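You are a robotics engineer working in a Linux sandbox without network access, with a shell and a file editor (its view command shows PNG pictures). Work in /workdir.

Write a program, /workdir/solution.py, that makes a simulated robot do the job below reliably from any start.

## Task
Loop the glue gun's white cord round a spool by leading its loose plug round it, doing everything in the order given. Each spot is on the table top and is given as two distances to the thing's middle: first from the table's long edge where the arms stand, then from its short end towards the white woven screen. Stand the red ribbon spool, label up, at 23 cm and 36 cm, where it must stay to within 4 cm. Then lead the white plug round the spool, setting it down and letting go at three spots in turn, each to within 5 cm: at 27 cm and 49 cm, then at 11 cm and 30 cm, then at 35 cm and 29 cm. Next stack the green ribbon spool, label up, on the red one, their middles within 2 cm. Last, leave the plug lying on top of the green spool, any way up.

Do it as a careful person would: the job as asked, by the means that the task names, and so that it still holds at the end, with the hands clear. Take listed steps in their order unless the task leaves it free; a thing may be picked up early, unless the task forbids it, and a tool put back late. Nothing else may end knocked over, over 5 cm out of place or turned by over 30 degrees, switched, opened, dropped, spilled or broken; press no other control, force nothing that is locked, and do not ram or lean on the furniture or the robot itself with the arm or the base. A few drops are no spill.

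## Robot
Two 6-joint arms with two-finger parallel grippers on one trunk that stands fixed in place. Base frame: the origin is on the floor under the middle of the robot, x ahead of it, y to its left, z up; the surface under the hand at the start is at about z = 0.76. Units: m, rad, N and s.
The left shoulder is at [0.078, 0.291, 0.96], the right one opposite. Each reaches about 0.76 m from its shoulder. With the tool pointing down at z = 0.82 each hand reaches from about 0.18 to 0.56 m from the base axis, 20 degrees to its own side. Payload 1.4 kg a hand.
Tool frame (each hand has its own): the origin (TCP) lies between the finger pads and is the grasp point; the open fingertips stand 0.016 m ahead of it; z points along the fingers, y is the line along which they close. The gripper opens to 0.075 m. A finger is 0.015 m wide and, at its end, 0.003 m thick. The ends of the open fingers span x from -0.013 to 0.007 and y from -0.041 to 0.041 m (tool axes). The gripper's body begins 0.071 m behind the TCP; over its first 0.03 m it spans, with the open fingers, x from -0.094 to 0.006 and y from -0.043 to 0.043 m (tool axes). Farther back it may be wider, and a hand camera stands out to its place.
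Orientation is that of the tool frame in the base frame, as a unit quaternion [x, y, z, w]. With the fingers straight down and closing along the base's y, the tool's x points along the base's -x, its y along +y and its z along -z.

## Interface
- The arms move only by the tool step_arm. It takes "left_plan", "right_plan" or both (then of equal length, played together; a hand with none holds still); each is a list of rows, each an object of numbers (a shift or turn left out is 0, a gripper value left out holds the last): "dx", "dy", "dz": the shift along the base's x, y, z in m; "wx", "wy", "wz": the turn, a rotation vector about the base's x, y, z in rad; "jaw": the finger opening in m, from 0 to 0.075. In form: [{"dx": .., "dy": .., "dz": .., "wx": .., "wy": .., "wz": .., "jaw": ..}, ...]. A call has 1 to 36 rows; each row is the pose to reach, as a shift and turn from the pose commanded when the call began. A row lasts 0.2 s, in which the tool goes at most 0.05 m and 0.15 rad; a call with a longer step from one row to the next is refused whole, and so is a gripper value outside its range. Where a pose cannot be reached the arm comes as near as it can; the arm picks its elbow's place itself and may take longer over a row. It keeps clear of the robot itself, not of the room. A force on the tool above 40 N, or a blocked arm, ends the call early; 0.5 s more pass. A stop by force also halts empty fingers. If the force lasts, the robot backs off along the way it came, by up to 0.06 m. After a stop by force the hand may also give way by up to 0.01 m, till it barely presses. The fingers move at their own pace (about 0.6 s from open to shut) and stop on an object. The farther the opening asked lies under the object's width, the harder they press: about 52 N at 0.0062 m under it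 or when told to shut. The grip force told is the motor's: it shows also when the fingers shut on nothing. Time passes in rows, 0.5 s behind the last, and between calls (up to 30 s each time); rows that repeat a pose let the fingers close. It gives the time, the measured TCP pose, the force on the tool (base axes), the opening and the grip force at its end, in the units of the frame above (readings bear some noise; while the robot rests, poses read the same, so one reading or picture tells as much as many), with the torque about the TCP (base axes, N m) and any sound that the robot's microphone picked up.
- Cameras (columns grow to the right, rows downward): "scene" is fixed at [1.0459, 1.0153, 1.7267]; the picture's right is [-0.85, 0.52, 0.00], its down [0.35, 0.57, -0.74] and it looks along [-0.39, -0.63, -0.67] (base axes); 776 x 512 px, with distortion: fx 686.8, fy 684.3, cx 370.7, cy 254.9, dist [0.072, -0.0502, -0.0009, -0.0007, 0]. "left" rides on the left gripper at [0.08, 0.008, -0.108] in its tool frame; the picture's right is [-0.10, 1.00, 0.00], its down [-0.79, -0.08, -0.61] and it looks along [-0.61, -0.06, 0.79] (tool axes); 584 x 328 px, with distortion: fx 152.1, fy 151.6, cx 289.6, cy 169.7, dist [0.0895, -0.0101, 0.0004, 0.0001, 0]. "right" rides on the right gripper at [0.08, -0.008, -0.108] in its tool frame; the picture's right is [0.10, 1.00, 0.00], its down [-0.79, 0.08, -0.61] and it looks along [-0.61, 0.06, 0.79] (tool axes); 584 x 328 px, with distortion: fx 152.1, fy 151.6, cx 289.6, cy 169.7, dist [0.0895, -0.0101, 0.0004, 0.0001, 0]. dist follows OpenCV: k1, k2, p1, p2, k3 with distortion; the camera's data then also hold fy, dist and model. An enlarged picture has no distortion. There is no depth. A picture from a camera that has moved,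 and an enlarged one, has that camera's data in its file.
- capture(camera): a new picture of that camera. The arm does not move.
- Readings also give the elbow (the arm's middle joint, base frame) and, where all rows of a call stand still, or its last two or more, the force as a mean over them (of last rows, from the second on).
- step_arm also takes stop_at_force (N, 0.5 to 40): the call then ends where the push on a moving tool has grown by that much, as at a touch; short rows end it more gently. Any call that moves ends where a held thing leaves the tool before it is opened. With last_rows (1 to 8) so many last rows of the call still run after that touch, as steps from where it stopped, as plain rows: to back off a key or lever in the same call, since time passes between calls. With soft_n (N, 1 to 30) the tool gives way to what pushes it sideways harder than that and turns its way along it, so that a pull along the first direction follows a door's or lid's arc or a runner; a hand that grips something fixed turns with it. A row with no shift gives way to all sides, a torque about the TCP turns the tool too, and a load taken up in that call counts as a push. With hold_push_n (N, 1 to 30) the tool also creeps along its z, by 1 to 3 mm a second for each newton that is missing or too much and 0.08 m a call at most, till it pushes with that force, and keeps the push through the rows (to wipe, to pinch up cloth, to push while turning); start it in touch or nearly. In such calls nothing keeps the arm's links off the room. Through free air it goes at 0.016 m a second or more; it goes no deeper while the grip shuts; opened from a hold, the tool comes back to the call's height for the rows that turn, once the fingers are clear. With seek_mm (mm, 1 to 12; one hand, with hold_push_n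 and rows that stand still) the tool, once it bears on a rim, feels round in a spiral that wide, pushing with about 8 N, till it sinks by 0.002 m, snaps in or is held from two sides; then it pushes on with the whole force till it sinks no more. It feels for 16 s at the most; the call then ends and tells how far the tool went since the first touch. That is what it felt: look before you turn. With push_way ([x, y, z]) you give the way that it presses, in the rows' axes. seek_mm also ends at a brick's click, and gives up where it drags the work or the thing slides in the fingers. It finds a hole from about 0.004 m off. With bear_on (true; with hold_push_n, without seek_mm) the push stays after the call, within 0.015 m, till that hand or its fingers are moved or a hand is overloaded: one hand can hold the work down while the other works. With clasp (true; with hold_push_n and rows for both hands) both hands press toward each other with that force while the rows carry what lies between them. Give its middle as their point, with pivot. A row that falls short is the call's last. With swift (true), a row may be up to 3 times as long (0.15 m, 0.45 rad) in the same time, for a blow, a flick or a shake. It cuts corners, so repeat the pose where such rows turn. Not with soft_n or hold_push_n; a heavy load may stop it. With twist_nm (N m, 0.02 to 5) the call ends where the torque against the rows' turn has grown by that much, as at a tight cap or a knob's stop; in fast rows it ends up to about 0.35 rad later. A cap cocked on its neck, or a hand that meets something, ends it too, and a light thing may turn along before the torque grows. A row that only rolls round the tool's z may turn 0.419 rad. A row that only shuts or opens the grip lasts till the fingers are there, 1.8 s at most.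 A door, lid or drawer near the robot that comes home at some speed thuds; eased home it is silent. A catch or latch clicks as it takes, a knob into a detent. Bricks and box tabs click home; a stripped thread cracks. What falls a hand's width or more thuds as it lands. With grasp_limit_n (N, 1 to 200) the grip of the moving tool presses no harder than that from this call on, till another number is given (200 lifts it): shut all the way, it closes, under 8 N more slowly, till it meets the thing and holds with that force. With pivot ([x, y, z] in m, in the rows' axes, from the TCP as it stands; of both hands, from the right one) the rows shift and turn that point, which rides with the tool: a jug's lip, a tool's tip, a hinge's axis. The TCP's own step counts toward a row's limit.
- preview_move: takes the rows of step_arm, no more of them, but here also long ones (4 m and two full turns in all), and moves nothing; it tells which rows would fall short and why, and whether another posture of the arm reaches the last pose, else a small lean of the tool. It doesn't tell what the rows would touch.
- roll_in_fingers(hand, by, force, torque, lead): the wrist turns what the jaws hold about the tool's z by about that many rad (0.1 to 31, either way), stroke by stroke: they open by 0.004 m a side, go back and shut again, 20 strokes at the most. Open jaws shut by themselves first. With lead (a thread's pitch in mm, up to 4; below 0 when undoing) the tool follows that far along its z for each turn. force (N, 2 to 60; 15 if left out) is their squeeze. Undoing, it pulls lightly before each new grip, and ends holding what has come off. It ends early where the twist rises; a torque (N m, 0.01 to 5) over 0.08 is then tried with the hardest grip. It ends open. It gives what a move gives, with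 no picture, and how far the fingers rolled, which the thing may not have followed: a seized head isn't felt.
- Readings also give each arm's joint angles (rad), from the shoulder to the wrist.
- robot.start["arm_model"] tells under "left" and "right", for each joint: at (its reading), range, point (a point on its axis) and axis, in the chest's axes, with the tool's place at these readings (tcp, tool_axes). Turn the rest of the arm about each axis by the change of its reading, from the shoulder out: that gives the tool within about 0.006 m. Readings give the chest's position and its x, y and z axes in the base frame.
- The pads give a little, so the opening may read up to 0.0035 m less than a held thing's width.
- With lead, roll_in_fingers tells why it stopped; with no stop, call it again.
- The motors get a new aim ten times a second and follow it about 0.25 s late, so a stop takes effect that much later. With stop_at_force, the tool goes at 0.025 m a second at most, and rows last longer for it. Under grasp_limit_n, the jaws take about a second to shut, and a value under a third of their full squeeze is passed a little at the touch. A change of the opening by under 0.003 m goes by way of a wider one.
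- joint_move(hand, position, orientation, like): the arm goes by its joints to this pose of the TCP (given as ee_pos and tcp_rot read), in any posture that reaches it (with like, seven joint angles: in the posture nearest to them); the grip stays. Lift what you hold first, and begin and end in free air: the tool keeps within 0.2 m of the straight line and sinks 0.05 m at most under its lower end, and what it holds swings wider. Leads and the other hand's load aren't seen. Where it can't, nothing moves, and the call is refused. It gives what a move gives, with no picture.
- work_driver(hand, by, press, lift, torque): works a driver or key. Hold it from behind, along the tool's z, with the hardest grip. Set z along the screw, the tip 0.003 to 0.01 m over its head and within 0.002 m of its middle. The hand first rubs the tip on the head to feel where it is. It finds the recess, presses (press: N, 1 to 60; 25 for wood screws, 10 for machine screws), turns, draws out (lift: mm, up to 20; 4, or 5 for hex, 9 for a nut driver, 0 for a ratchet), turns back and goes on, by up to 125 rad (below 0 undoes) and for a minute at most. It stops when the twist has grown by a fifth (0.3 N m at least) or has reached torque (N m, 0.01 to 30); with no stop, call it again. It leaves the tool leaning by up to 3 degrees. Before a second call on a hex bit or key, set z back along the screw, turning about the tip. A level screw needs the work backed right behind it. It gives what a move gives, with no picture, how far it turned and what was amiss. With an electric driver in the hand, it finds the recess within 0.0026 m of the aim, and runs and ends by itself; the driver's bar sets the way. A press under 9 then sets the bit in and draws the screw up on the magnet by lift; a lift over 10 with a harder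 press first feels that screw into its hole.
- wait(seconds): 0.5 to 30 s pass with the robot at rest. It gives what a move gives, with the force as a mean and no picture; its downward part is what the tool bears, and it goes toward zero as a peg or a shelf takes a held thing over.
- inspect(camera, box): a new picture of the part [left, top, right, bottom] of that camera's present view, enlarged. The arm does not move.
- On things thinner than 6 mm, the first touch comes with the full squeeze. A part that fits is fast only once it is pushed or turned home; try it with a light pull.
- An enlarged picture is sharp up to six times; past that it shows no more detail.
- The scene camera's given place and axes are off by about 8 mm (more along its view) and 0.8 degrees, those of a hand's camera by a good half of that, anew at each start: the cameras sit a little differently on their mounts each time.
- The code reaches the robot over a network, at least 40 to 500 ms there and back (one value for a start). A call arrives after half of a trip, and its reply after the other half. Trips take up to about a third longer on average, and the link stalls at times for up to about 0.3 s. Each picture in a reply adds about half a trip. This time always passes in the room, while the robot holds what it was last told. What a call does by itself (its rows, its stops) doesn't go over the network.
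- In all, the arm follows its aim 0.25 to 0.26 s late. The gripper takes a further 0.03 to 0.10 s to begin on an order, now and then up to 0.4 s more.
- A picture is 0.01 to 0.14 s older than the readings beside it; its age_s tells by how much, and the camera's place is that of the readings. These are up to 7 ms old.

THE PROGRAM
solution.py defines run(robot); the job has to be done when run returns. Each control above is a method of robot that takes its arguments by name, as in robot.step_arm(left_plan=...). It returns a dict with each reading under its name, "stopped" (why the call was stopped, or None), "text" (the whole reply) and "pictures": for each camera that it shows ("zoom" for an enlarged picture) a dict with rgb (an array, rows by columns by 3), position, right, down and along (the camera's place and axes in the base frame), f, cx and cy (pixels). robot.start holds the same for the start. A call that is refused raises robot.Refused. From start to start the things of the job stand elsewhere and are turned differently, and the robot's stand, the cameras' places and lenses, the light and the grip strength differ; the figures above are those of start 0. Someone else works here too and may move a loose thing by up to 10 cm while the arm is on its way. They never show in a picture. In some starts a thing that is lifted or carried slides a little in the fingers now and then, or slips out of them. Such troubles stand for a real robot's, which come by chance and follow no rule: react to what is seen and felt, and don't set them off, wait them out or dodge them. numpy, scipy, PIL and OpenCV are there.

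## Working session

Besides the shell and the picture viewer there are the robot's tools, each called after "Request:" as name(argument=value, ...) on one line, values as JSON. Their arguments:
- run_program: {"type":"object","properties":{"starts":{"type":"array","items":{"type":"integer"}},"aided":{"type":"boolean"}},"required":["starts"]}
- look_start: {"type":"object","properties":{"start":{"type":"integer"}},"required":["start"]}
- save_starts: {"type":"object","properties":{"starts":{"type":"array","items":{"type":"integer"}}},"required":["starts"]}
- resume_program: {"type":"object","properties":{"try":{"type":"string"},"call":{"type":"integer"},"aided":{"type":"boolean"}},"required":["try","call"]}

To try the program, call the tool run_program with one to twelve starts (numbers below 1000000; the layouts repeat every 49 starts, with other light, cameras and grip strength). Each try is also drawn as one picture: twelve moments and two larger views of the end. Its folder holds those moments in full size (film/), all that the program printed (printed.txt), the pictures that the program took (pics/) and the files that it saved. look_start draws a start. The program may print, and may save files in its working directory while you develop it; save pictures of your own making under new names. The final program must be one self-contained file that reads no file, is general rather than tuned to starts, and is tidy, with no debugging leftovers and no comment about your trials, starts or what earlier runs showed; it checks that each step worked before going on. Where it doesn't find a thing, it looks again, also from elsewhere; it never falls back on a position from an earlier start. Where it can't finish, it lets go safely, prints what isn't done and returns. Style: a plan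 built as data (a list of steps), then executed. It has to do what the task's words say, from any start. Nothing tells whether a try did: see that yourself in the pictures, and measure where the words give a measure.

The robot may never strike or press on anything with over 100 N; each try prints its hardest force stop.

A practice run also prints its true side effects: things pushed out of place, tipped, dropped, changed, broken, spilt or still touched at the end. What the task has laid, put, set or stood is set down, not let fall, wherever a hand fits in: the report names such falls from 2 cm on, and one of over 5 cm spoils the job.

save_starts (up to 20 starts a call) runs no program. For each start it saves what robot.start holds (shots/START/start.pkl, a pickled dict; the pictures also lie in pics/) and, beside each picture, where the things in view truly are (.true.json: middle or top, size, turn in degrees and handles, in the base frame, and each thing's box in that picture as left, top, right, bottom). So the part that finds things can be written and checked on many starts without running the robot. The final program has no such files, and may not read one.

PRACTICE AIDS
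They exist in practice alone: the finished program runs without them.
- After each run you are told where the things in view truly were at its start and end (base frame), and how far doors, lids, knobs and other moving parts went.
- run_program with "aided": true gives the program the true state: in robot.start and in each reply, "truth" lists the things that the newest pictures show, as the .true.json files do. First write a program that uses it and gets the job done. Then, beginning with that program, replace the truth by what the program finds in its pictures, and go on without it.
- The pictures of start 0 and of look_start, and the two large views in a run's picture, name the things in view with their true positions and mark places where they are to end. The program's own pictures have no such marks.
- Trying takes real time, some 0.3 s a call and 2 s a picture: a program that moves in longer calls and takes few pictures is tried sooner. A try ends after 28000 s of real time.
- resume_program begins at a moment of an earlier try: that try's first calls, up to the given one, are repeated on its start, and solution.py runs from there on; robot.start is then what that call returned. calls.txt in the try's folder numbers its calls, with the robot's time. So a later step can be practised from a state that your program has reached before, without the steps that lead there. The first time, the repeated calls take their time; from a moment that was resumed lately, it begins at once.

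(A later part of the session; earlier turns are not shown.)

Request:
run_program(starts=[800001,800005,800009,800013,800017,800021,800025,800029,800033,800037,800041,800045], aided=false)

```text
start 800001: the program ran to its end; ended at 650 s after 388 calls; force stops 0; side effects: none; picture: runs/040_start800001/film.png
truly, at the start (base frame, m): ribbon spool middle [0.551, -0.043, 0.777], turned 8.0 degrees; craft table far end top [0.6, 0.28, 0.76], turned 0.0 degrees; glue gun plug middle [0.701, -0.018, 0.78], turned 157.0 degrees; craft table top [0.71, -0.45, 0.76], turned 0.0 degrees; ribbon spool middle [0.447, -0.069, 0.777], turned 159.0 degrees; small wooden block middle [0.3, -0.28, 0.765], turned 0.0 degrees; small wooden block middle [0.38, -0.28, 0.765], turned 0.0 degrees; small wooden block middle [0.46, -0.28, 0.765], turned 0.0 degrees; craft adhesive tube middle [0.57, -0.18, 0.771], turned 90.0 degrees; candle holder middle [0.368, -0.456, 0.822], turned 0.0 degrees; small wooden block middle [0.5, -0.36, 0.765], turned 0.0 degrees; adhesive tube cap middle [0.632, -0.18, 0.779], turned 90.0 degrees
truly, at the end (base frame, m): ribbon spool middle [0.473, 0.129, 0.777], turned 30.0 degrees; craft table far end top [0.6, 0.28, 0.76], turned 0.0 degrees; glue gun plug middle [0.471, 0.137, 0.847], turned 140.0 degrees; craft table top [0.71, -0.45, 0.76], turned 0.0 degrees; ribbon spool middle [0.474, 0.127, 0.811], turned -177.0 degrees; candle holder middle [0.368, -0.456, 0.822], turned 0.0 degrees; round glass plate middle [0.37, -0.46, 0.762], turned 0.0 degrees; small wooden block middle [0.3, -0.28, 0.765], turned 0.0 degrees; small wooden block middle [0.38, -0.28, 0.765], turned 0.0 degrees; small wooden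 block middle [0.46, -0.28, 0.765], turned 0.0 degrees; small wooden block middle [0.5, -0.36, 0.765], turned 0.0 degrees; wooden slat middle [0.287, -0.77, 0.773], turned 90.0 degrees; wooden slat middle [0.336, -0.77, 0.773], turned 90.0 degrees; wooden slat middle [0.387, -0.77, 0.773], turned 90.0 degrees; square base board middle [0.595, -0.42, 0.766], turned 0.0 degrees
truly, parts that move: glue gun stand turns from 0 (shut) to 120 (open) degrees: -0 at the start, -0 to -0 on the way, -0 at the end; loaded glue stick slides from 0 (shut) to 134 (open) mm: 0 at the start, 0 to 0 on the way, 0 at the end; glue gun trigger turns from 0 (shut) to 20 (open) degrees: -0 at the start, -0 to -0 on the way, -0 at the end
Done: check how the hand cameras sit.
Done: measure the table.
Done: find the spools and the plug.
Done: stand the green spool between the hands, seen 0.3 cm off.
Done: match the hands' measures.
Done: stand the green spool out of the cord's way, seen 0.2 cm off.
Done: stand the red spool at its spot, seen 0.4 cm off.
Done: lead the plug to the first spot, seen 0.8 cm off.
Done: lead the plug to the second spot, seen 0.6 cm off.
Done: lead the plug to the third spot, seen 0.2 cm off.
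Done: stack the green spool on the red one, seen 0.8 cm off.
Done: lay the plug on the green spool.

start 800005: the program ran to its end; ended at 721 s after 431 calls; force stops 0; side effects: none; picture: runs/040_start800005/film.png
truly, at the start (base frame, m): ribbon spool middle [0.549, -0.093, 0.777], turned -142.0 degrees; craft table far end top [0.6, 0.18, 0.76], turned 0.0 degrees; glue gun plug middle [0.694, -0.06, 0.78], turned -109.0 degrees; craft table top [0.71, -0.55, 0.76], turned 0.0 degrees; ribbon spool middle [0.414, -0.286, 0.777], turned -152.0 degrees; small wooden block middle [0.38, -0.38, 0.765], turned 0.0 degrees; small wooden block middle [0.3, -0.38, 0.765], turned 0.0 degrees; small wooden block middle [0.46, -0.38, 0.765], turned 0.0 degrees; craft adhesive tube middle [0.57, -0.28, 0.771], turned 90.0 degrees; adhesive tube cap middle [0.632, -0.28, 0.779], turned 90.0 degrees; small wooden block middle [0.5, -0.46, 0.765], turned 0.0 degrees; wooden plaque middle [0.6, -0.38, 0.767], turned 0.0 degrees; candle holder middle [0.368, -0.556, 0.822], turned 0.0 degrees; round glass plate middle [0.37, -0.56, 0.762], turned 0.0 degrees
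truly, at the end (base frame, m): ribbon spool middle [0.479, 0.042, 0.777], turned -128.0 degrees; craft table far end top [0.6, 0.18, 0.76], turned 0.0 degrees; glue gun plug middle [0.483, 0.036, 0.846], turned -100.0 degrees; craft table top [0.71, -0.55, 0.76], turned 0.0 degrees; ribbon spool middle [0.483, 0.039, 0.811], turned -101.0 degrees; candle holder middle [0.368, -0.556, 0.822], turned 0.0 degrees; small wooden block middle [0.3, -0.38, 0.765], turned 0.0 degrees; small wooden block middle [0.38, -0.38, 0.765], turned 0.0 degrees; round glass plate middle [0.37, -0.56, 0.762], turned 0.0 degrees; small wooden block middle [0.46, -0.38, 0.765], turned 0.0 degrees; small wooden block middle [0.5, -0.46, 0.765], turned 0.0 degrees; front screen wing middle [0.044, 0.762, 0.847], turned to 0.0 degrees (shut 0.0, open 80.0); square base board middle [0.595, -0.52, 0.766], turned 0.0 degrees; wooden plaque middle [0.6, -0.38, 0.767], turned 0.0 degrees; craft adhesive tube middle [0.57, -0.28, 0.771], turned 90.0 degrees
truly, parts that move: front screen wing turns from 0 (shut) to 80 (open) degrees: 0 at the start, 0 to 0 on the way, 0 at the end; glue gun stand turns from 0 (shut) to 120 (open) degrees: -0 at the start, -0 to -0 on the way, -0 at the end; glue gun trigger turns from 0 (shut) to 20 (open) degrees: -0 at the start, -0 to -0 on the way, -0 at the end; loaded glue stick slides from 0 (shut) to 134 (open) mm: 0 at the start, 0 to 0 on the way, 0 at the end
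Done: check how the hand cameras sit.
Done: measure the table.
Done: find the spools and the plug.
Done: stand the green spool between the hands, seen 0.2 cm off.
Done: match the hands' measures.
Done: stand the green spool out of the cord's way, seen 0.5 cm off.
Done: stand the red spool at its spot, seen 0.5 cm off.
Done: lead the plug to the first spot, seen 1.7 cm off.
Done: lead the plug to the second spot, seen 0.4 cm off.
Done: lead the plug to the third spot, seen 0.5 cm off.
Done: stack the green spool on the red one, seen 0.4 cm off.
Done: lay the plug on the green spool.

start 800009: the program ran to its end; ended at 813 s after 462 calls; force stops 0; side effects: none; picture: runs/040_start800009/film.png
truly, at the start (base frame, m): ribbon spool middle [0.608, -0.104, 0.777], turned 130.0 degrees; craft table far end top [0.6, 0.23, 0.76], turned 0.0 degrees; glue gun plug middle [0.704, -0.02, 0.78], turned -109.0 degrees; craft table top [0.71, -0.5, 0.76], turned 0.0 degrees; ribbon spool middle [0.397, -0.202, 0.777], turned -167.0 degrees; small wooden block middle [0.3, -0.33, 0.765], turned 0.0 degrees; small wooden block middle [0.38, -0.33, 0.765], turned 0.0 degrees; small wooden block middle [0.46, -0.33, 0.765], turned 0.0 degrees; craft adhesive tube middle [0.57, -0.23, 0.771], turned 90.0 degrees; candle holder middle [0.368, -0.506, 0.822], turned 0.0 degrees; adhesive tube cap middle [0.632, -0.23, 0.779], turned 90.0 degrees; small wooden block middle [0.5, -0.41, 0.765], turned 0.0 degrees; wooden plaque middle [0.6, -0.33, 0.767], turned 0.0 degrees
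truly, at the end (base frame, m): ribbon spool middle [0.481, 0.087, 0.777], turned 154.0 degrees; craft table far end top [0.6, 0.23, 0.76], turned 0.0 degrees; glue gun plug middle [0.487, 0.087, 0.847], turned -101.0 degrees; craft table top [0.71, -0.5, 0.76], turned 0.0 degrees; ribbon spool middle [0.487, 0.085, 0.811], turned -130.0 degrees; candle holder middle [0.368, -0.506, 0.822], turned 0.0 degrees; small wooden block middle [0.3, -0.33, 0.765], turned 0.0 degrees; round glass plate middle [0.37, -0.51, 0.762], turned 0.0 degrees; small wooden block middle [0.38, -0.33, 0.765], turned 0.0 degrees; small wooden block middle [0.46, -0.33, 0.765], turned 0.0 degrees; small wooden block middle [0.5, -0.41, 0.765], turned 0.0 degrees; front screen wing middle [0.044, 0.812, 0.847], turned to 0.0 degrees (shut 0.0, open 80.0); wooden slat middle [0.287, -0.82, 0.773], turned 90.0 degrees; square base board middle [0.595, -0.47, 0.766], turned 0.0 degrees; wooden slat middle [0.336, -0.82, 0.773], turned 90.0 degrees
truly, parts that move: front screen wing turns from 0 (shut) to 80 (open) degrees: 0 at the start, 0 to 0 on the way, 0 at the end; loaded glue stick slides from 0 (shut) to 134 (open) mm: 0 at the start, 0 to 0 on the way, 0 at the end; glue gun stand turns from 0 (shut) to 120 (open) degrees: -0 at the start, -0 to -0 on the way, -0 at the end; glue gun trigger turns from 0 (shut) to 20 (open) degrees: -0 at the start, -0 to -0 on the way, -0 at the end
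Done: check how the hand cameras sit.
Done: measure the table.
Done: find the spools and the plug.
Done: stand the green spool between the hands, seen 0.3 cm off.
Done: match the hands' measures.
Done: stand the green spool out of the cord's way, seen 0.3 cm off.
Done: stand the red spool at its spot, seen 0.5 cm off.
Done: lead the plug to the first spot, seen 1.2 cm off.
Done: lead the plug to the second spot, seen 0.4 cm off.
Done: lead the plug to the third spot, seen 1.7 cm off.
Done: stack the green spool on the red one, seen 0.2 cm off.
Done: lay the plug on the green spool.

start 800013: the program ran to its end; ended at 762 s after 356 calls; force stops 0; side effects: none; picture: runs/040_start800013/film.png
truly, at the start (base frame, m): ribbon spool middle [0.497, -0.1, 0.777], turned 95.0 degrees; craft table far end top [0.6, 0.28, 0.76], turned 0.0 degrees; glue gun plug middle [0.611, 0.042, 0.78], turned 162.0 degrees; craft table top [0.71, -0.45, 0.76], turned 0.0 degrees; ribbon spool middle [0.355, -0.124, 0.777], turned 172.0 degrees; small wooden block middle [0.38, -0.28, 0.765], turned 0.0 degrees; small wooden block middle [0.3, -0.28, 0.765], turned 0.0 degrees; small wooden block middle [0.46, -0.28, 0.765], turned 0.0 degrees; craft adhesive tube middle [0.57, -0.18, 0.771], turned 90.0 degrees; small wooden block middle [0.5, -0.36, 0.765], turned 0.0 degrees; candle holder middle [0.368, -0.456, 0.822], turned 0.0 degrees; wooden plaque middle [0.6, -0.28, 0.767], turned 0.0 degrees; adhesive tube cap middle [0.632, -0.18, 0.779], turned 90.0 degrees; round glass plate middle [0.37, -0.46, 0.762], turned 0.0 degrees; square base board middle [0.595, -0.42, 0.766], turned 0.0 degrees
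truly, at the end (base frame, m): ribbon spool middle [0.488, 0.127, 0.777], turned 113.0 degrees; craft table far end top [0.6, 0.28, 0.76], turned 0.0 degrees; glue gun plug middle [0.483, 0.14, 0.845], turned 160.0 degrees; craft table top [0.71, -0.45, 0.76], turned 0.0 degrees; ribbon spool middle [0.488, 0.128, 0.811], turned -157.0 degrees; candle holder middle [0.368, -0.456, 0.822], turned 0.0 degrees; round glass plate middle [0.37, -0.46, 0.762], turned 0.0 degrees; small wooden block middle [0.3, -0.28, 0.765], turned 0.0 degrees; small wooden block middle [0.38, -0.28, 0.765], turned 0.0 degrees; small wooden block middle [0.46, -0.28, 0.765], turned 0.0 degrees; small wooden block middle [0.5, -0.36, 0.765], turned 0.0 degrees; wooden slat middle [0.287, -0.77, 0.773], turned 90.0 degrees; wooden slat middle [0.336, -0.77, 0.773], turned 90.0 degrees; wooden slat middle [0.387, -0.77, 0.773], turned 90.0 degrees; square base board middle [0.595, -0.42, 0.766], turned 0.0 degrees
truly, parts that move: glue gun stand turns from 0 (shut) to 120 (open) degrees: -0 at the start, -0 to -0 on the way, -0 at the end; loaded glue stick slides from 0 (shut) to 134 (open) mm: 0 at the start, 0 to 0 on the way, 0 at the end; glue gun trigger turns from 0 (shut) to 20 (open) degrees: -0 at the start, -0 to -0 on the way, -0 at the end; glue gun switch slides from 0 (shut) to 9 (open) mm: 9 at the start, 9 to 9 on the way, 9 at the end
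Done: check how the hand cameras sit.
Done: measure the table.
Done: find the spools and the plug.
Done: stand the green spool between the hands, seen 0.2 cm off.
Done: match the hands' measures.
Done: stand the green spool out of the cord's way, seen 0.2 cm off.
Done: stand the red spool at its spot, seen 0.5 cm off.
Done: lead the plug to the first spot, seen 0.7 cm off.
Done: lead the plug to the second spot, seen 0.6 cm off.
Done: lead the plug to the third spot, seen 0.7 cm off.
Done: stack the green spool on the red one, seen 0.4 cm off.
Done: lay the plug on the green spool.

start 800017: the program ran to its end; ended at 1611 s after 763 calls; force stops 1, the hardest at 40 N; side effects: none; picture: runs/040_start800017/film.png
truly, at the start (base frame, m): ribbon spool middle [0.513, -0.094, 0.777], turned 46.0 degrees; craft table far end top [0.55, 0.23, 0.76], turned 0.0 degrees; glue gun plug middle [0.675, -0.026, 0.78], turned -41.0 degrees; craft table top [0.66, -0.5, 0.76], turned 0.0 degrees; ribbon spool middle [0.292, -0.176, 0.777], turned -105.0 degrees; candle holder middle [0.318, -0.506, 0.822], turned 0.0 degrees; round glass plate middle [0.32, -0.51, 0.762], turned 0.0 degrees; small wooden block middle [0.45, -0.41, 0.765], turned 0.0 degrees; small wooden block middle [0.33, -0.33, 0.765], turned 0.0 degrees; small wooden block middle [0.25, -0.33, 0.765], turned 0.0 degrees; small wooden block middle [0.41, -0.33, 0.765], turned 0.0 degrees; square base board middle [0.545, -0.47, 0.766], turned 0.0 degrees; paint brush middle [0.562, -0.6, 0.767], turned -17.0 degrees; stir stick middle [0.538, -0.678, 0.761], turned 14.0 degrees; wooden slat middle [0.337, -0.82, 0.773], turned 90.0 degrees; wooden slat middle [0.286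, -0.82, 0.773], turned 90.0 degrees
truly, at the end (base frame, m): ribbon spool middle [0.388, 0.193, 0.777], turned 48.0 degrees; craft table far end top [0.55, 0.23, 0.76], turned 0.0 degrees; glue gun plug middle [0.451, 0.103, 0.786], turned 13.0 degrees; craft table top [0.66, -0.5, 0.76], turned 0.0 degrees; ribbon spool middle [0.532, 0.104, 0.777], turned -59.0 degrees; candle holder middle [0.318, -0.506, 0.822], turned 0.0 degrees; round glass plate middle [0.32, -0.51, 0.762], turned 0.0 degrees; small wooden block middle [0.25, -0.33, 0.765], turned 0.0 degrees; small wooden block middle [0.33, -0.33, 0.765], turned 0.0 degrees; small wooden block middle [0.41, -0.33, 0.765], turned 0.0 degrees; small wooden block middle [0.45, -0.41, 0.765], turned 0.0 degrees; square base board middle [0.545, -0.47, 0.766], turned 0.0 degrees; wooden plaque middle [0.549, -0.33, 0.767], turned 1.0 degrees; wooden slat middle [0.237, -0.82, 0.773], turned 90.0 degrees; wooden slat middle [0.286, -0.82, 0.773], turned 90.0 degrees; craft adhesive tube middle [0.52, -0.23, 0.771], turned 90.0 degrees
truly, parts that move: glue gun trigger turns from 0 (shut) to 20 (open) degrees: -0 at the start, -0 to -0 on the way, -0 at the end; loaded glue stick slides from 0 (shut) to 134 (open) mm: 0 at the start, 0 to 0 on the way, 0 at the end; glue gun stand turns from 0 (shut) to 120 (open) degrees: -0 at the start, -0 to -0 on the way, -0 at the end; glue gun switch slides from 0 (shut) to 9 (open) mm: 9 at the start, 9 to 9 on the way, 9 at the end
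Done: check how the hand cameras sit.
Done: measure the table.
Done: find the spools and the plug.
Done: stand the green spool between the hands, seen 0.3 cm off.
Done: match the hands' measures.
Done: stand the green spool out of the cord's way, seen 0.4 cm off.
Done: stand the red spool at its spot, seen 0.3 cm off.
Done: lead the plug to the first spot, seen 1.7 cm off.
Done: lead the plug to the second spot, seen 0.8 cm off.
Done: lead the plug to the third spot, seen 1.7 cm off.
Done: stack the green spool on the red one, seen 0.3 cm off.
Stopped: the plug was not found. Not done: lay the plug on the green spool.

start 800021: the program ran to its end; ended at 725 s after 452 calls; force stops 0; side effects: none; picture: runs/040_start800021/film.png
truly, at the start (base frame, m): ribbon spool middle [0.496, -0.083, 0.777], turned -98.0 degrees; craft table far end top [0.6, 0.23, 0.76], turned 0.0 degrees; glue gun plug middle [0.591, -0.055, 0.78], turned -149.0 degrees; craft table top [0.71, -0.5, 0.76], turned 0.0 degrees; ribbon spool middle [0.35, -0.197, 0.777], turned -174.0 degrees; small wooden block middle [0.38, -0.33, 0.765], turned 0.0 degrees; small wooden block middle [0.3, -0.33, 0.765], turned 0.0 degrees; small wooden block middle [0.46, -0.33, 0.765], turned 0.0 degrees; craft adhesive tube middle [0.57, -0.23, 0.771], turned 90.0 degrees; adhesive tube cap middle [0.632, -0.23, 0.779], turned 90.0 degrees; small wooden block middle [0.5, -0.41, 0.765], turned 0.0 degrees; wooden plaque middle [0.6, -0.33, 0.767], turned 0.0 degrees; candle holder middle [0.368, -0.506, 0.822], turned 0.0 degrees; round glass plate middle [0.37, -0.51, 0.762], turned 0.0 degrees; square base board middle [0.595, -0.47, 0.766], turned 0.0 degrees
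truly, at the end (base frame, m): ribbon spool middle [0.483, 0.106, 0.777], turned -88.0 degrees; craft table far end top [0.6, 0.23, 0.76], turned 0.0 degrees; glue gun plug middle [0.501, 0.108, 0.844], turned -159.0 degrees; craft table top [0.71, -0.5, 0.76], turned 0.0 degrees; ribbon spool middle [0.487, 0.106, 0.811], turned -177.0 degrees; candle holder middle [0.368, -0.506, 0.822], turned 0.0 degrees; small wooden block middle [0.3, -0.33, 0.765], turned 0.0 degrees; round glass plate middle [0.37, -0.51, 0.762], turned 0.0 degrees; small wooden block middle [0.38, -0.33, 0.765], turned 0.0 degrees; small wooden block middle [0.46, -0.33, 0.765], turned 0.0 degrees; small wooden block middle [0.5, -0.41, 0.765], turned 0.0 degrees; wooden slat middle [0.287, -0.82, 0.773], turned 90.0 degrees; front screen wing middle [0.044, 0.812, 0.847], turned to 0.0 degrees (shut 0.0, open 80.0); wooden slat middle [0.336, -0.82, 0.773], turned 90.0 degrees; square base board middle [0.595, -0.47, 0.766], turned 0.0 degrees
truly, parts that move: front screen wing turns from 0 (shut) to 80 (open) degrees: 0 at the start, 0 to 0 on the way, 0 at the end; glue gun trigger turns from 0 (shut) to 20 (open) degrees: -0 at the start, -0 to -0 on the way, -0 at the end; glue gun stand turns from 0 (shut) to 120 (open) degrees: -0 at the start, -0 to -0 on the way, -0 at the end; loaded glue stick slides from 0 (shut) to 134 (open) mm: 0 at the start, 0 to 0 on the way, 0 at the end
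Done: check how the hand cameras sit.
Done: measure the table.
Done: find the spools and the plug.
Done: stand the green spool between the hands, seen 0.2 cm off.
Done: match the hands' measures.
Done: stand the green spool out of the cord's way, seen 0.4 cm off.
Done: stand the red spool at its spot, seen 0.1 cm off.
Done: lead the plug to the first spot, seen 1.4 cm off.
Done: lead the plug to the second spot, seen 0.8 cm off.
Done: lead the plug to the third spot, seen 1.2 cm off.
Done: stack the green spool on the red one, seen 0.0 cm off.
Done: lay the plug on the green spool.

start 800025: the program ran to its end; ended at 610 s after 356 calls; force stops 0; side effects: none; picture: runs/040_start800025/film.png
truly, at the start (base frame, m): ribbon spool middle [0.496, -0.04, 0.777], turned -137.0 degrees; craft table far end top [0.6, 0.23, 0.76], turned 0.0 degrees; glue gun plug middle [0.708, -0.009, 0.78], turned -27.0 degrees; craft table top [0.71, -0.5, 0.76], turned 0.0 degrees; ribbon spool middle [0.321, -0.125, 0.777], turned -177.0 degrees; small wooden block middle [0.3, -0.33, 0.765], turned 0.0 degrees; small wooden block middle [0.38, -0.33, 0.765], turned 0.0 degrees; small wooden block middle [0.46, -0.33, 0.765], turned 0.0 degrees; craft adhesive tube middle [0.57, -0.23, 0.771], turned 90.0 degrees; adhesive tube cap middle [0.632, -0.23, 0.779], turned 90.0 degrees; small wooden block middle [0.5, -0.41, 0.765], turned 0.0 degrees; wooden plaque middle [0.6, -0.33, 0.767], turned 0.0 degrees; candle holder middle [0.368, -0.506, 0.822], turned 0.0 degrees
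truly, at the end (base frame, m): ribbon spool middle [0.477, 0.085, 0.777], turned -126.0 degrees; craft table far end top [0.6, 0.23, 0.76], turned 0.0 degrees; glue gun plug middle [0.481, 0.086, 0.844], turned -39.0 degrees; craft table top [0.71, -0.5, 0.76], turned 0.0 degrees; ribbon spool middle [0.478, 0.083, 0.811], turned -157.0 degrees; candle holder middle [0.368, -0.506, 0.822], turned 0.0 degrees; small wooden block middle [0.3, -0.33, 0.765], turned 0.0 degrees; round glass plate middle [0.37, -0.51, 0.762], turned 0.0 degrees; small wooden block middle [0.38, -0.33, 0.765], turned 0.0 degrees; small wooden block middle [0.46, -0.33, 0.765], turned 0.0 degrees; small wooden block middle [0.5, -0.41, 0.765], turned 0.0 degrees; front screen wing middle [0.044, 0.812, 0.847], turned to 0.0 degrees (shut 0.0, open 80.0); wooden slat middle [0.287, -0.82, 0.773], turned 90.0 degrees; wooden slat middle [0.336, -0.82, 0.773], turned 90.0 degrees; square base board middle [0.595, -0.47, 0.766], turned 0.0 degrees
truly, parts that move: front screen wing turns from 0 (shut) to 80 (open) degrees: 0 at the start, 0 to 0 on the way, 0 at the end; glue gun stand turns from 0 (shut) to 120 (open) degrees: -0 at the start, -0 to -0 on the way, -0 at the end; glue gun trigger turns from 0 (shut) to 20 (open) degrees: -0 at the start, -0 to -0 on the way, -0 at the end; loaded glue stick slides from 0 (shut) to 134 (open) mm: 0 at the start, 0 to 0 on the way, 0 at the end
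Done: check how the hand cameras sit.
Done: measure the table.
Done: find the spools and the plug.
Done: stand the green spool between the hands, seen 0.2 cm off.
Done: match the hands' measures.
Done: stand the green spool out of the cord's way, seen 0.3 cm off.
Done: stand the red spool at its spot, seen 0.7 cm off.
Done: lead the plug to the first spot, seen 1.3 cm off.
Done: lead the plug to the second spot, seen 0.2 cm off.
Done: lead the plug to the third spot, seen 1.1 cm off.
Done: stack the green spool on the red one, seen 0.2 cm off.
Done: lay the plug on the green spool.

start 800029: the program ran to its end; ended at 678 s after 405 calls; force stops 0; side effects: none; picture: runs/040_start800029/film.png
truly, at the start (base frame, m): ribbon spool middle [0.446, -0.087, 0.777], turned 147.0 degrees; craft table far end top [0.55, 0.28, 0.76], turned 0.0 degrees; glue gun plug middle [0.634, -0.002, 0.78], turned -72.0 degrees; craft table top [0.66, -0.45, 0.76], turned 0.0 degrees; ribbon spool middle [0.305, -0.163, 0.777], turned 79.0 degrees; small wooden block middle [0.33, -0.28, 0.765], turned 0.0 degrees; small wooden block middle [0.25, -0.28, 0.765], turned 0.0 degrees; small wooden block middle [0.41, -0.28, 0.765], turned 0.0 degrees; craft adhesive tube middle [0.52, -0.18, 0.771], turned 90.0 degrees; small wooden block middle [0.45, -0.36, 0.765], turned 0.0 degrees; candle holder middle [0.318, -0.456, 0.822], turned 0.0 degrees; adhesive tube cap middle [0.582, -0.18, 0.779], turned 90.0 degrees; wooden plaque middle [0.55, -0.28, 0.767], turned 0.0 degrees; round glass plate middle [0.32, -0.46, 0.762], turned 0.0 degrees; square base board middle [0.545, -0.42, 0.766], turned 0.0 degrees
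truly, at the end (base frame, m): ribbon spool middle [0.436, 0.135, 0.777], turned 164.0 degrees; craft table far end top [0.55, 0.28, 0.76], turned 0.0 degrees; glue gun plug middle [0.446, 0.138, 0.849], turned 1.0 degrees; craft table top [0.66, -0.45, 0.76], turned 0.0 degrees; ribbon spool middle [0.44, 0.138, 0.811], turned 111.0 degrees; candle holder middle [0.318, -0.456, 0.822], turned 0.0 degrees; round glass plate middle [0.32, -0.46, 0.762], turned 0.0 degrees; small wooden block middle [0.25, -0.28, 0.765], turned 0.0 degrees; small wooden block middle [0.33, -0.28, 0.765], turned 0.0 degrees; small wooden block middle [0.45, -0.36, 0.765], turned 0.0 degrees; small wooden block middle [0.41, -0.28, 0.765], turned 0.0 degrees; wooden slat middle [0.237, -0.77, 0.773], turned 90.0 degrees; wooden slat middle [0.286, -0.77, 0.773], turned 90.0 degrees; wooden slat middle [0.337, -0.77, 0.773], turned 90.0 degrees; square base board middle [0.545, -0.42, 0.766], turned 0.0 degrees; paint brush middle [0.562, -0.55, 0.767], turned -17.0 degrees
truly, parts that move: glue gun stand turns from 0 (shut) to 120 (open) degrees: -0 at the start, -0 to -0 on the way, -0 at the end; loaded glue stick slides from 0 (shut) to 134 (open) mm: 0 at the start, 0 to 0 on the way, 0 at the end; glue gun trigger turns from 0 (shut) to 20 (open) degrees: -0 at the start, -0 to -0 on the way, -0 at the end; glue gun switch slides from 0 (shut) to 9 (open) mm: 9 at the start, 9 to 9 on the way, 9 at the end
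Done: check how the hand cameras sit.
Done: measure the table.
Done: find the spools and the plug.
Done: stand the green spool between the hands, seen 0.1 cm off.
Done: match the hands' measures.
Done: stand the green spool out of the cord's way, seen 0.3 cm off.
Done: stand the red spool at its spot, seen 0.4 cm off.
Done: lead the plug to the first spot, seen 0.6 cm off.
Done: lead the plug to the second spot, seen 0.5 cm off.
Done: lead the plug to the third spot, seen 0.5 cm off.
Done: stack the green spool on the red one, seen 0.4 cm off.
Done: lay the plug on the green spool.

start 800033: the program ran to its end; ended at 800 s after 454 calls; force stops 0; side effects: none; picture: runs/040_start800033/film.png
truly, at the start (base frame, m): ribbon spool middle [0.467, -0.124, 0.777], turned 130.0 degrees; craft table far end top [0.5, 0.18, 0.76], turned 0.0 degrees; glue gun plug middle [0.614, -0.102, 0.78], turned -78.0 degrees; craft table top [0.61, -0.55, 0.76], turned 0.0 degrees; ribbon spool middle [0.331, -0.146, 0.777], turned 69.0 degrees; craft adhesive tube middle [0.47, -0.28, 0.771], turned 90.0 degrees; small wooden block middle [0.28, -0.38, 0.765], turned 0.0 degrees; small wooden block middle [0.36, -0.38, 0.765], turned 0.0 degrees; small wooden block middle [0.2, -0.38, 0.765], turned 0.0 degrees; adhesive tube cap middle [0.532, -0.28, 0.779], turned 90.0 degrees; wooden plaque middle [0.5, -0.38, 0.767], turned 0.0 degrees; small wooden block middle [0.4, -0.46, 0.765], turned 0.0 degrees; wooden slat middle [0.673, -0.18, 0.773], turned 90.0 degrees; candle holder middle [0.268, -0.556, 0.822], turned 0.0 degrees
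truly, at the end (base frame, m): ribbon spool middle [0.388, 0.03, 0.777], turned 153.0 degrees; craft table far end top [0.5, 0.18, 0.76], turned 0.0 degrees; glue gun plug middle [0.398, 0.025, 0.848], turned 12.0 degrees; craft table top [0.61, -0.55, 0.76], turned 0.0 degrees; ribbon spool middle [0.388, 0.028, 0.811], turned 100.0 degrees; candle holder middle [0.268, -0.556, 0.822], turned 0.0 degrees; small wooden block middle [0.2, -0.38, 0.765], turned 0.0 degrees; small wooden block middle [0.28, -0.38, 0.765], turned 0.0 degrees; round glass plate middle [0.27, -0.56, 0.762], turned 0.0 degrees; small wooden block middle [0.36, -0.38, 0.765], turned 0.0 degrees; small wooden block middle [0.4, -0.46, 0.765], turned 0.0 degrees; square base board middle [0.495, -0.52, 0.766], turned 0.0 degrees; wooden plaque middle [0.5, -0.38, 0.767], turned 0.0 degrees; craft adhesive tube middle [0.47, -0.28, 0.771], turned 90.0 degrees; adhesive tube cap middle [0.532, -0.28, 0.779], turned 90.0 degrees; paint brush middle [0.512, -0.65, 0.767], turned -17.0 degrees
truly, parts that move: front screen wing turns from 0 (shut) to 80 (open) degrees: 0 at the start, 0 to 0 on the way, 0 at the end; glue gun stand turns from 0 (shut) to 120 (open) degrees: -0 at the start, -0 to -0 on the way, -0 at the end; glue gun trigger turns from 0 (shut) to 20 (open) degrees: -0 at the start, -0 to -0 on the way, -0 at the end; loaded glue stick slides from 0 (shut) to 134 (open) mm: 0 at the start, 0 to 0 on the way, 0 at the end; glue gun switch slides from 0 (shut) to 9 (open) mm: 9 at the start, 9 to 9 on the way, 9 at the end
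Done: check how the hand cameras sit.
Done: measure the table.
Done: find the spools and the plug.
Done: stand the green spool between the hands, seen 0.4 cm off.
Done: match the hands' measures.
Done: stand the green spool out of the cord's way, seen 0.2 cm off.
Done: stand the red spool at its spot, seen 0.3 cm off.
Done: lead the plug to the first spot, seen 0.7 cm off.
Done: lead the plug to the second spot, seen 1.0 cm off.
Done: lead the plug to the third spot, seen 1.9 cm off.
Done: stack the green spool on the red one, seen 0.4 cm off.
Done: lay the plug on the green spool.

start 800037: the program ran to its end; ended at 806 s after 412 calls; force stops 0; side effects: none; picture: runs/040_start800037/film.png
truly, at the start (base frame, m): ribbon spool middle [0.495, -0.02, 0.777], turned 10.0 degrees; craft table far end top [0.6, 0.28, 0.76], turned 0.0 degrees; glue gun plug middle [0.685, -0.003, 0.78], turned -133.0 degrees; craft table top [0.71, -0.45, 0.76], turned 0.0 degrees; ribbon spool middle [0.369, -0.161, 0.777], turned 29.0 degrees; small wooden block middle [0.3, -0.28, 0.765], turned 0.0 degrees; small wooden block middle [0.38, -0.28, 0.765], turned 0.0 degrees; small wooden block middle [0.46, -0.28, 0.765], turned 0.0 degrees; craft adhesive tube middle [0.57, -0.18, 0.771], turned 90.0 degrees; small wooden block middle [0.5, -0.36, 0.765], turned 0.0 degrees; candle holder middle [0.368, -0.456, 0.822], turned 0.0 degrees; adhesive tube cap middle [0.632, -0.18, 0.779], turned 90.0 degrees; wooden plaque middle [0.6, -0.28, 0.767], turned 0.0 degrees; round glass plate middle [0.37, -0.46, 0.762], turned 0.0 degrees
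truly, at the end (base frame, m): ribbon spool middle [0.48, 0.136, 0.777], turned 25.0 degrees; craft table far end top [0.6, 0.28, 0.76], turned 0.0 degrees; glue gun plug middle [0.479, 0.147, 0.846], turned -130.0 degrees; craft table top [0.71, -0.45, 0.76], turned 0.0 degrees; ribbon spool middle [0.483, 0.135, 0.811], turned 62.0 degrees; candle holder middle [0.368, -0.456, 0.822], turned 0.0 degrees; round glass plate middle [0.37, -0.46, 0.762], turned 0.0 degrees; small wooden block middle [0.3, -0.28, 0.765], turned 0.0 degrees; small wooden block middle [0.38, -0.28, 0.765], turned 0.0 degrees; small wooden block middle [0.5, -0.36, 0.765], turned 0.0 degrees; small wooden block middle [0.46, -0.28, 0.765], turned 0.0 degrees; wooden slat middle [0.287, -0.77, 0.773], turned 90.0 degrees; wooden slat middle [0.336, -0.77, 0.773], turned 90.0 degrees; wooden slat middle [0.387, -0.77, 0.773], turned 90.0 degrees; square base board middle [0.595, -0.42, 0.766], turned 0.0 degrees
truly, parts that move: loaded glue stick slides from 0 (shut) to 134 (open) mm: 0 at the start, 0 to 0 on the way, 0 at the end; glue gun stand turns from 0 (shut) to 120 (open) degrees: -0 at the start, -0 to -0 on the way, -0 at the end; glue gun trigger turns from 0 (shut) to 20 (open) degrees: -0 at the start, -0 to -0 on the way, -0 at the end
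Done: check how the hand cameras sit.
Done: measure the table.
Done: find the spools and the plug.
Done: stand the green spool between the hands, seen 0.2 cm off.
Done: match the hands' measures.
Done: stand the green spool out of the cord's way, seen 0.3 cm off.
Done: stand the red spool at its spot, seen 0.8 cm off.
Done: lead the plug to the first spot, seen 0.9 cm off.
Done: lead the plug to the second spot, seen 1.7 cm off.
Done: lead the plug to the third spot, seen 2.2 cm off.
Done: stack the green spool on the red one, seen 0.1 cm off.
Done: lay the plug on the green spool.

start 800041: the program ran to its end; ended at 633 s after 372 calls; force stops 0; side effects: none; picture: runs/040_start800041/film.png
truly, at the start (base frame, m): ribbon spool middle [0.459, -0.041, 0.777], turned -6.0 degrees; craft table far end top [0.5, 0.23, 0.76], turned 0.0 degrees; glue gun plug middle [0.551, -0.002, 0.78], turned 128.0 degrees; craft table top [0.61, -0.5, 0.76], turned 0.0 degrees; ribbon spool middle [0.211, -0.061, 0.777], turned -19.0 degrees; craft adhesive tube middle [0.47, -0.23, 0.771], turned 90.0 degrees; small wooden block middle [0.28, -0.33, 0.765], turned 0.0 degrees; small wooden block middle [0.36, -0.33, 0.765], turned 0.0 degrees; small wooden block middle [0.2, -0.33, 0.765], turned 0.0 degrees; adhesive tube cap middle [0.532, -0.23, 0.779], turned 90.0 degrees; wooden plaque middle [0.5, -0.33, 0.767], turned 0.0 degrees; small wooden block middle [0.4, -0.41, 0.765], turned 0.0 degrees; candle holder middle [0.268, -0.506, 0.822], turned 0.0 degrees; wooden slat middle [0.673, -0.13, 0.773], turned 90.0 degrees; round glass plate middle [0.27, -0.51, 0.762], turned 0.0 degrees; square base board middle [0.495, -0.47, 0.766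], turned 0.0 degrees
truly, at the end (base frame, m): ribbon spool middle [0.381, 0.105, 0.777], turned 11.0 degrees; craft table far end top [0.5, 0.23, 0.76], turned 0.0 degrees; glue gun plug middle [0.374, 0.097, 0.842], turned 132.0 degrees; craft table top [0.61, -0.5, 0.76], turned 0.0 degrees; ribbon spool middle [0.383, 0.103, 0.811], turned 67.0 degrees; candle holder middle [0.268, -0.506, 0.822], turned 0.0 degrees; round glass plate middle [0.27, -0.51, 0.762], turned 0.0 degrees; small wooden block middle [0.2, -0.33, 0.765], turned 0.0 degrees; small wooden block middle [0.28, -0.33, 0.765], turned 0.0 degrees; small wooden block middle [0.4, -0.41, 0.765], turned 0.0 degrees; small wooden block middle [0.36, -0.33, 0.765], turned 0.0 degrees; square base board middle [0.495, -0.47, 0.766], turned 0.0 degrees; wooden plaque middle [0.5, -0.33, 0.767], turned 0.0 degrees; craft adhesive tube middle [0.47, -0.23, 0.771], turned 90.0 degrees; paint brush middle [0.512, -0.6, 0.767], turned -17.0 degrees; stir stick middle [0.488, -0.678, 0.761], turned 14.0 degrees
truly, parts that move: glue gun stand turns from 0 (shut) to 120 (open) degrees: -0 at the start, -0 to -0 on the way, -0 at the end; glue gun trigger turns from 0 (shut) to 20 (open) degrees: -0 at the start, -0 to -0 on the way, -0 at the end; loaded glue stick slides from 0 (shut) to 134 (open) mm: 0 at the start, 0 to 0 on the way, 0 at the end
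Done: check how the hand cameras sit.
Done: measure the table.
Done: find the spools and the plug.
Done: stand the green spool between the hands, seen 0.2 cm off.
Done: match the hands' measures.
Done: stand the green spool out of the cord's way, seen 0.4 cm off.
Done: stand the red spool at its spot, seen 0.2 cm off.
Done: lead the plug to the first spot, seen 1.0 cm off.
Done: lead the plug to the second spot, seen 0.7 cm off.
Done: lead the plug to the third spot, seen 1.2 cm off.
Done: stack the green spool on the red one, seen 0.2 cm off.
Done: lay the plug on the green spool.

start 800045: the program ran to its end; ended at 724 s after 410 calls; force stops 0; side effects: none; picture: runs/040_start800045/film.png
truly, at the start (base frame, m): ribbon spool middle [0.491, -0.063, 0.777], turned 71.0 degrees; craft table far end top [0.5, 0.23, 0.76], turned 0.0 degrees; glue gun plug middle [0.577, -0.016, 0.78], turned 112.0 degrees; craft table top [0.61, -0.5, 0.76], turned 0.0 degrees; ribbon spool middle [0.311, -0.229, 0.777], turned 146.0 degrees; small wooden block middle [0.28, -0.33, 0.765], turned 0.0 degrees; craft adhesive tube middle [0.47, -0.23, 0.771], turned 90.0 degrees; small wooden block middle [0.36, -0.33, 0.765], turned 0.0 degrees; small wooden block middle [0.2, -0.33, 0.765], turned 0.0 degrees; adhesive tube cap middle [0.532, -0.23, 0.779], turned 90.0 degrees; wooden plaque middle [0.5, -0.33, 0.767], turned 0.0 degrees; small wooden block middle [0.4, -0.41, 0.765], turned 0.0 degrees; candle holder middle [0.268, -0.506, 0.822], turned 0.0 degrees; round glass plate middle [0.27, -0.51, 0.762], turned 0.0 degrees; square base board middle [0.495, -0.47, 0.766], turned 0.0 degrees
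truly, at the end (base frame, m): ribbon spool middle [0.381, 0.082, 0.777], turned 81.0 degrees; craft table far end top [0.5, 0.23, 0.76], turned 0.0 degrees; glue gun plug middle [0.369, 0.078, 0.842], turned 134.0 degrees; craft table top [0.61, -0.5, 0.76], turned 0.0 degrees; ribbon spool middle [0.385, 0.079, 0.811], turned -165.0 degrees; candle holder middle [0.268, -0.506, 0.822], turned 0.0 degrees; round glass plate middle [0.27, -0.51, 0.762], turned 0.0 degrees; small wooden block middle [0.2, -0.33, 0.765], turned 0.0 degrees; small wooden block middle [0.28, -0.33, 0.765], turned 0.0 degrees; small wooden block middle [0.36, -0.33, 0.765], turned 0.0 degrees; small wooden block middle [0.4, -0.41, 0.765], turned 0.0 degrees; square base board middle [0.495, -0.47, 0.766], turned 0.0 degrees; wooden plaque middle [0.5, -0.33, 0.767], turned 0.0 degrees; craft adhesive tube middle [0.47, -0.23, 0.771], turned 90.0 degrees; paint brush middle [0.512, -0.6, 0.767], turned -17.0 degrees; stir stick middle [0.488, -0.678, 0.761], turned 14.0 degrees
truly, parts that move: glue gun stand turns from 0 (shut) to 120 (open) degrees: -0 at the start, -0 to -0 on the way, -0 at the end; glue gun trigger turns from 0 (shut) to 20 (open) degrees: -0 at the start, -0 to -0 on the way, -0 at the end; loaded glue stick slides from 0 (shut) to 134 (open) mm: 0 at the start, 0 to 0 on the way, 0 at the end
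Done: check how the hand cameras sit.
Done: measure the table.
Done: find the spools and the plug.
Done: stand the green spool between the hands, seen 0.3 cm off.
Done: match the hands' measures.
Done: stand the green spool out of the cord's way, seen 0.3 cm off.
Done: stand the red spool at its spot, seen 0.4 cm off.
Done: lead the plug to the first spot, seen 0.2 cm off.
Done: lead the plug to the second spot, seen 0.4 cm off.
Done: lead the plug to the third spot, seen 0.8 cm off.
Done: stack the green spool on the red one, seen 0.4 cm off.
Done: lay the plug on the green spool.
```

View /workdir/runs/040_start800017/film.png

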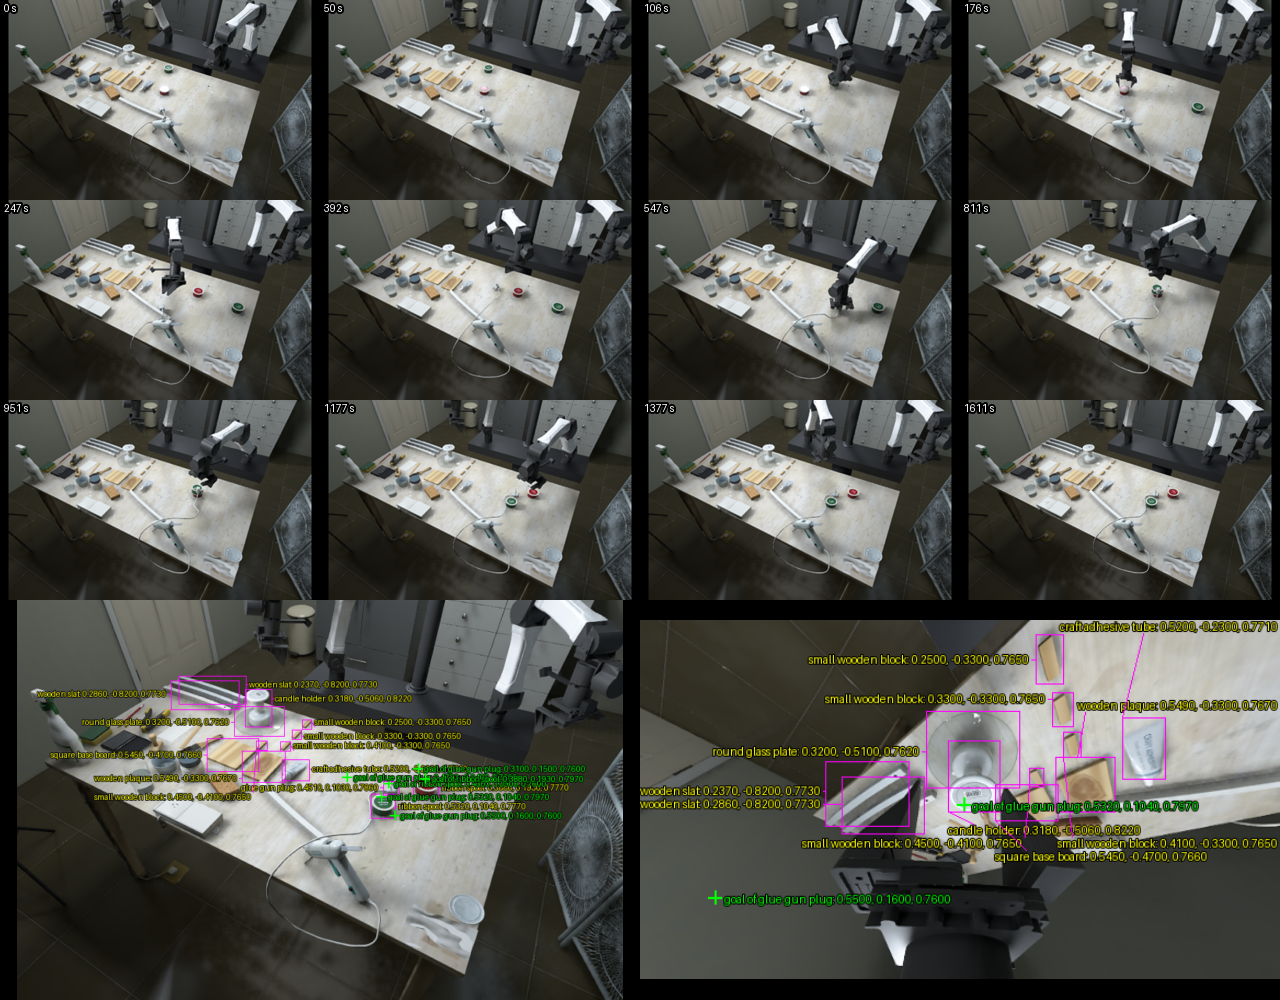

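```bash
cd /workdir; ls runs/040_start800017 runs/040_start800017/film; ls runs/040_start800017/pics | grep png | wc -l; grep -n -i "stop" runs/040_start800017/calls.txt | head; sed -n 1,5p runs/040_start800017/calls.txt | cut -c1-250; sed -n 1138,1172p solution.py
```

```text
runs/040_start800017:
calls.txt
film
film.png
pics
printed.txt
solution.py

runs/040_start800017/film:
00_0s.png
01_50s.png
02_106s.png
03_176s.png
04_247s.png
05_392s.png
06_547s.png
07_811s.png
08_951s.png
09_1177s.png
10_1377s.png
11_1611s.png
174
1 2.6 s step_arm
2 3.6 s step_arm
3 6.6 s step_arm
4 7.7 s step_arm
5 7.8 s inspect
                base = "red" if attempt < 3 else None
                self.carry_spool(plan[0], "green", self.spools["red"] + SPOOL_HEIGHT * UP, plan[2], base)
        raise Unfinished("the green spool would not stand on the red one")


class Job(SpoolWork):
    """Finding and moving the plug, and the job as a whole."""

    def __init__(self, robot):
        super().__init__(robot)
        self.plug_seen_by = self.plug_start = self.easy_heading = None
        self.second_look = False

    def plug_level(self):
        return self.plug.centre[2] - plug_extent(self.plug.rot, -UP)

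    def locate_plug(self, hand, guess, within):
        """Measure the plug from two places with a hand's camera; True if both pictures show it near the guess."""
        levels = [TABLE_Z] + sorted(top[2] for top in self.spools.values() if gap(top, guess) < within + 0.02)[-1:]
        side, self.plug_seen_by = 0.07 * np.sign(hand.reach.base[1]), None
        self.overlook(hand, guess, -side)
        first = hand.look(guess, within + 0.035)
        found = [(level, find_plug(first, guess, within, level)) for level in levels]
        found = [(level, plugs) for level, plugs in found if plugs[0].score > PLUG_FAINT]
        if not found:
            return False
        middle = np.mean([plugs[0].centre for _, plugs in found], axis=0)
        for place, aside in ((middle, side), (guess + [0.0, 0.04, 0.0], -side)):
            self.overlook(hand, place, aside)
            second = hand.look(middle, 0.045 + 0.02 * len(found))
            agreed = [agreed_plug([first, second], [plugs, find_plug(second, plugs[0].centre, 0.03, level)], level)
                      for level, plugs in found]
            agreed = [plug for plug in agreed if plug and not any(
                gap(plug.centre, top) < SPOOL_RADIUS and plug.centre[2] < top[2] - 0.02 for top in self.spools.values())]
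            if agreed:
```

```bash
cd /workdir; ls runs/040_start800017/pics | grep png | tr '\n' ' '; echo; grep -n -v step_arm runs/040_start800017/calls.txt | awk '{print $1,$2,$4}' | sed 's/^[0-9]*://' | tail -110 | tr '\n' ';'; cat dev/pk.py; cat runs/040_start800017/pics/$(ls runs/040_start800017/pics | grep json | tail -1)
```

```text
000_left.png 000_right.png 000_scene.png 006_zoom.png 009_zoom.png 013_zoom.png 019_zoom.png 023_zoom.png 026_zoom.png 030_left.png 032_left.png 036_left.png 039_left.png 040_scene.png 046_right.png 047_zoom.png 048_scene.png 051_right.png 052_zoom.png 056_zoom.png 060_zoom.png 064_zoom.png 066_zoom.png 083_zoom.png 086_zoom.png 092_zoom.png 093_zoom.png 095_zoom.png 099_zoom.png 116_zoom.png 122_zoom.png 126_zoom.png 129_zoom.png 144_zoom.png 147_zoom.png 151_zoom.png 155_zoom.png 167_zoom.png 175_zoom.png 178_zoom.png 182_zoom.png 198_zoom.png 225_zoom.png 229_zoom.png 232_zoom.png 244_zoom.png 266_zoom.png 270_zoom.png 273_zoom.png 287_zoom.png 310_zoom.png 314_zoom.png 319_zoom.png 323_zoom.png 326_zoom.png 336_zoom.png 363_zoom.png 366_zoom.png 369_zoom.png 372_zoom.png 375_zoom.png 379_zoom.png 381_zoom.png 387_zoom.png 403_zoom.png 406_zoom.png 407_zoom.png 410_zoom.png 413_zoom.png 425_zoom.png 450_zoom.png 453_zoom.png 454_zoom.png 457_zoom.png 458_zoom.png 459_zoom.png 461_zoom.png 464_zoom.png 467_zoom.png 470_zoom.png 473_zoom.png 477_zoom.png 480_zoom.png 483_zoom.png 486_zoom.png 490_zoom.png 493_zoom.png 496_zoom.png 499_zoom.png 502_zoom.png 513_zoom.png 522_zoom.png 525_zoom.png 526_zoom.png 529_zoom.png 530_zoom.png 531_zoom.png 533_zoom.png 535_zoom.png 539_zoom.png 542_zoom.png 545_zoom.png 548_zoom.png 551_zoom.png 554_zoom.png 558_zoom.png 561_zoom.png 564_zoom.png 567_zoom.png 593_zoom.png 594_zoom.png 597_zoom.png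 600_zoom.png 603_zoom.png 606_zoom.png 610_zoom.png 613_zoom.png 620_zoom.png 630_zoom.png 633_zoom.png 637_zoom.png 640_zoom.png 643_zoom.png 646_zoom.png 649_zoom.png 652_zoom.png 655_zoom.png 659_zoom.png 662_zoom.png 665_zoom.png 668_zoom.png 671_zoom.png 674_zoom.png 677_zoom.png 681_zoom.png 684_zoom.png 687_zoom.png 690_zoom.png 693_zoom.png 696_zoom.png 699_zoom.png 704_zoom.png 708_zoom.png 713_zoom.png 716_zoom.png 719_zoom.png 724_zoom.png 729_zoom.png 735_zoom.png 740_zoom.png 743_zoom.png 746_zoom.png 749_zoom.png 752_zoom.png 755_zoom.png 760_zoom.png 764_zoom.png 767_zoom.png 770_zoom.png 773_zoom.png 778_zoom.png 783_zoom.png 786_zoom.png 789_zoom.png 793_zoom.png 796_zoom.png 799_zoom.png 802_zoom.png 805_zoom.png 808_zoom.png 811_zoom.png 814_zoom.png 817_zoom.png 820_zoom.png 
361 621.2 inspect;364 625.4 inspect;365 627.2 inspect;368 631.9 inspect;371 637.8 inspect;382 649.8 inspect;406 690.5 inspect;409 694.9 inspect;410 696.7 inspect;413 699.6 inspect;414 706.8 inspect;415 708.2 inspect;417 709.4 inspect;419 716.9 inspect;422 727.5 inspect;425 742.1 inspect;428 753.0 inspect;431 767.4 inspect;434 777.9 inspect;437 793.2 inspect;440 804.2 inspect;443 812.3 inspect;446 821.2 inspect;449 830.5 inspect;452 843.3 inspect;455 847.7 inspect;465 859.3 inspect;474 873.1 inspect;477 876.9 inspect;478 878.2 inspect;481 882.3 inspect;482 884.6 inspect;483 886.0 inspect;485 887.2 inspect;487 892.9 inspect;490 901.5 inspect;493 909.1 inspect;496 917.5 inspect;499 925.1 inspect;502 932.5 inspect;505 943.7 inspect;508 952.4 inspect;511 962.0 inspect;514 978.3 inspect;517 981.6 inspect;542 1019.2 inspect;543 1020.8 inspect;546 1024.9 inspect;549 1033.2 inspect;552 1041.8 inspect;555 1048.4 inspect;558 1058.5 inspect;561 1075.6 inspect;568 1084.2 inspect;578 1102.3 inspect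;581 1111.8 inspect;584 1119.7 inspect;587 1128.2 inspect;590 1135.6 inspect;593 1144.7 inspect;596 1152.8 inspect;599 1163.0 inspect;602 1171.2 inspect;605 1178.8 inspect;608 1188.9 inspect;611 1198.4 inspect;614 1207.7 inspect;617 1218.7 inspect;620 1227.1 inspect;623 1237.5 inspect;626 1243.6 inspect;629 1251.4 inspect;632 1258.8 inspect;635 1265.4 inspect;638 1273.2 inspect;641 1280.1 inspect;644 1287.7 inspect;649 1300.5 inspect;652 1308.2 inspect;657 1320.0 inspect;660 1327.2 inspect;663 1337.9 inspect;668 1350.0 inspect;673 1364.7 inspect;678 1378.6 inspect;683 1391.2 inspect;686 1398.9 inspect;689 1405.3 inspect;692 1415.7 inspect;695 1421.3 inspect;698 1432.6 inspect;703 1444.7 inspect;706 1451.0 inspect;709 1458.7 inspect;712 1464.7 inspect;715 1474.0 inspect;720 1488.8 inspect;725 1503.1 inspect;728 1510.7 inspect;731 1518.7 inspect;734 1527.8 inspect;737 1538.6 inspect;740 1545.7 inspect;743 1553.9 inspect;746 1561.5 inspect;749 1568.5 inspect;752 1577.5 inspect;755 1583.2 inspect;758 1593.1 inspect;761 1601.2 inspect;"""pk.py 021_46:2,3 021_12:5,6 -> sheet of recorded pictures"""
import sys; sys.path.insert(0,'/workdir/dev')
from sheet import *
ims=[];L=[]
for a in sys.argv[1:]:
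    r,k=a.split(':'); D=data('/workdir/runs/'+r.replace('_','_start'))
    for i in map(int,k.split(',')): ims.append(D[i]['pic']['rgb']); L.append(f'{r} {i}')
n=min(len(ims),3 if len(ims)<7 else 4); sheet(ims,w=1400//max(n,3),cols=n,labels=L,aspect=0.58)
{"position": [0.5543, -0.2063, 0.9757], "right": [0.7091, 0.5014, 0.496], "down": [0.0068, -0.708, 0.7062], "along": [0.7051, -0.4973, -0.5054], "f": 406.8, "cx": 428.5, "cy": 371.0, "age_s": 0.035}
```

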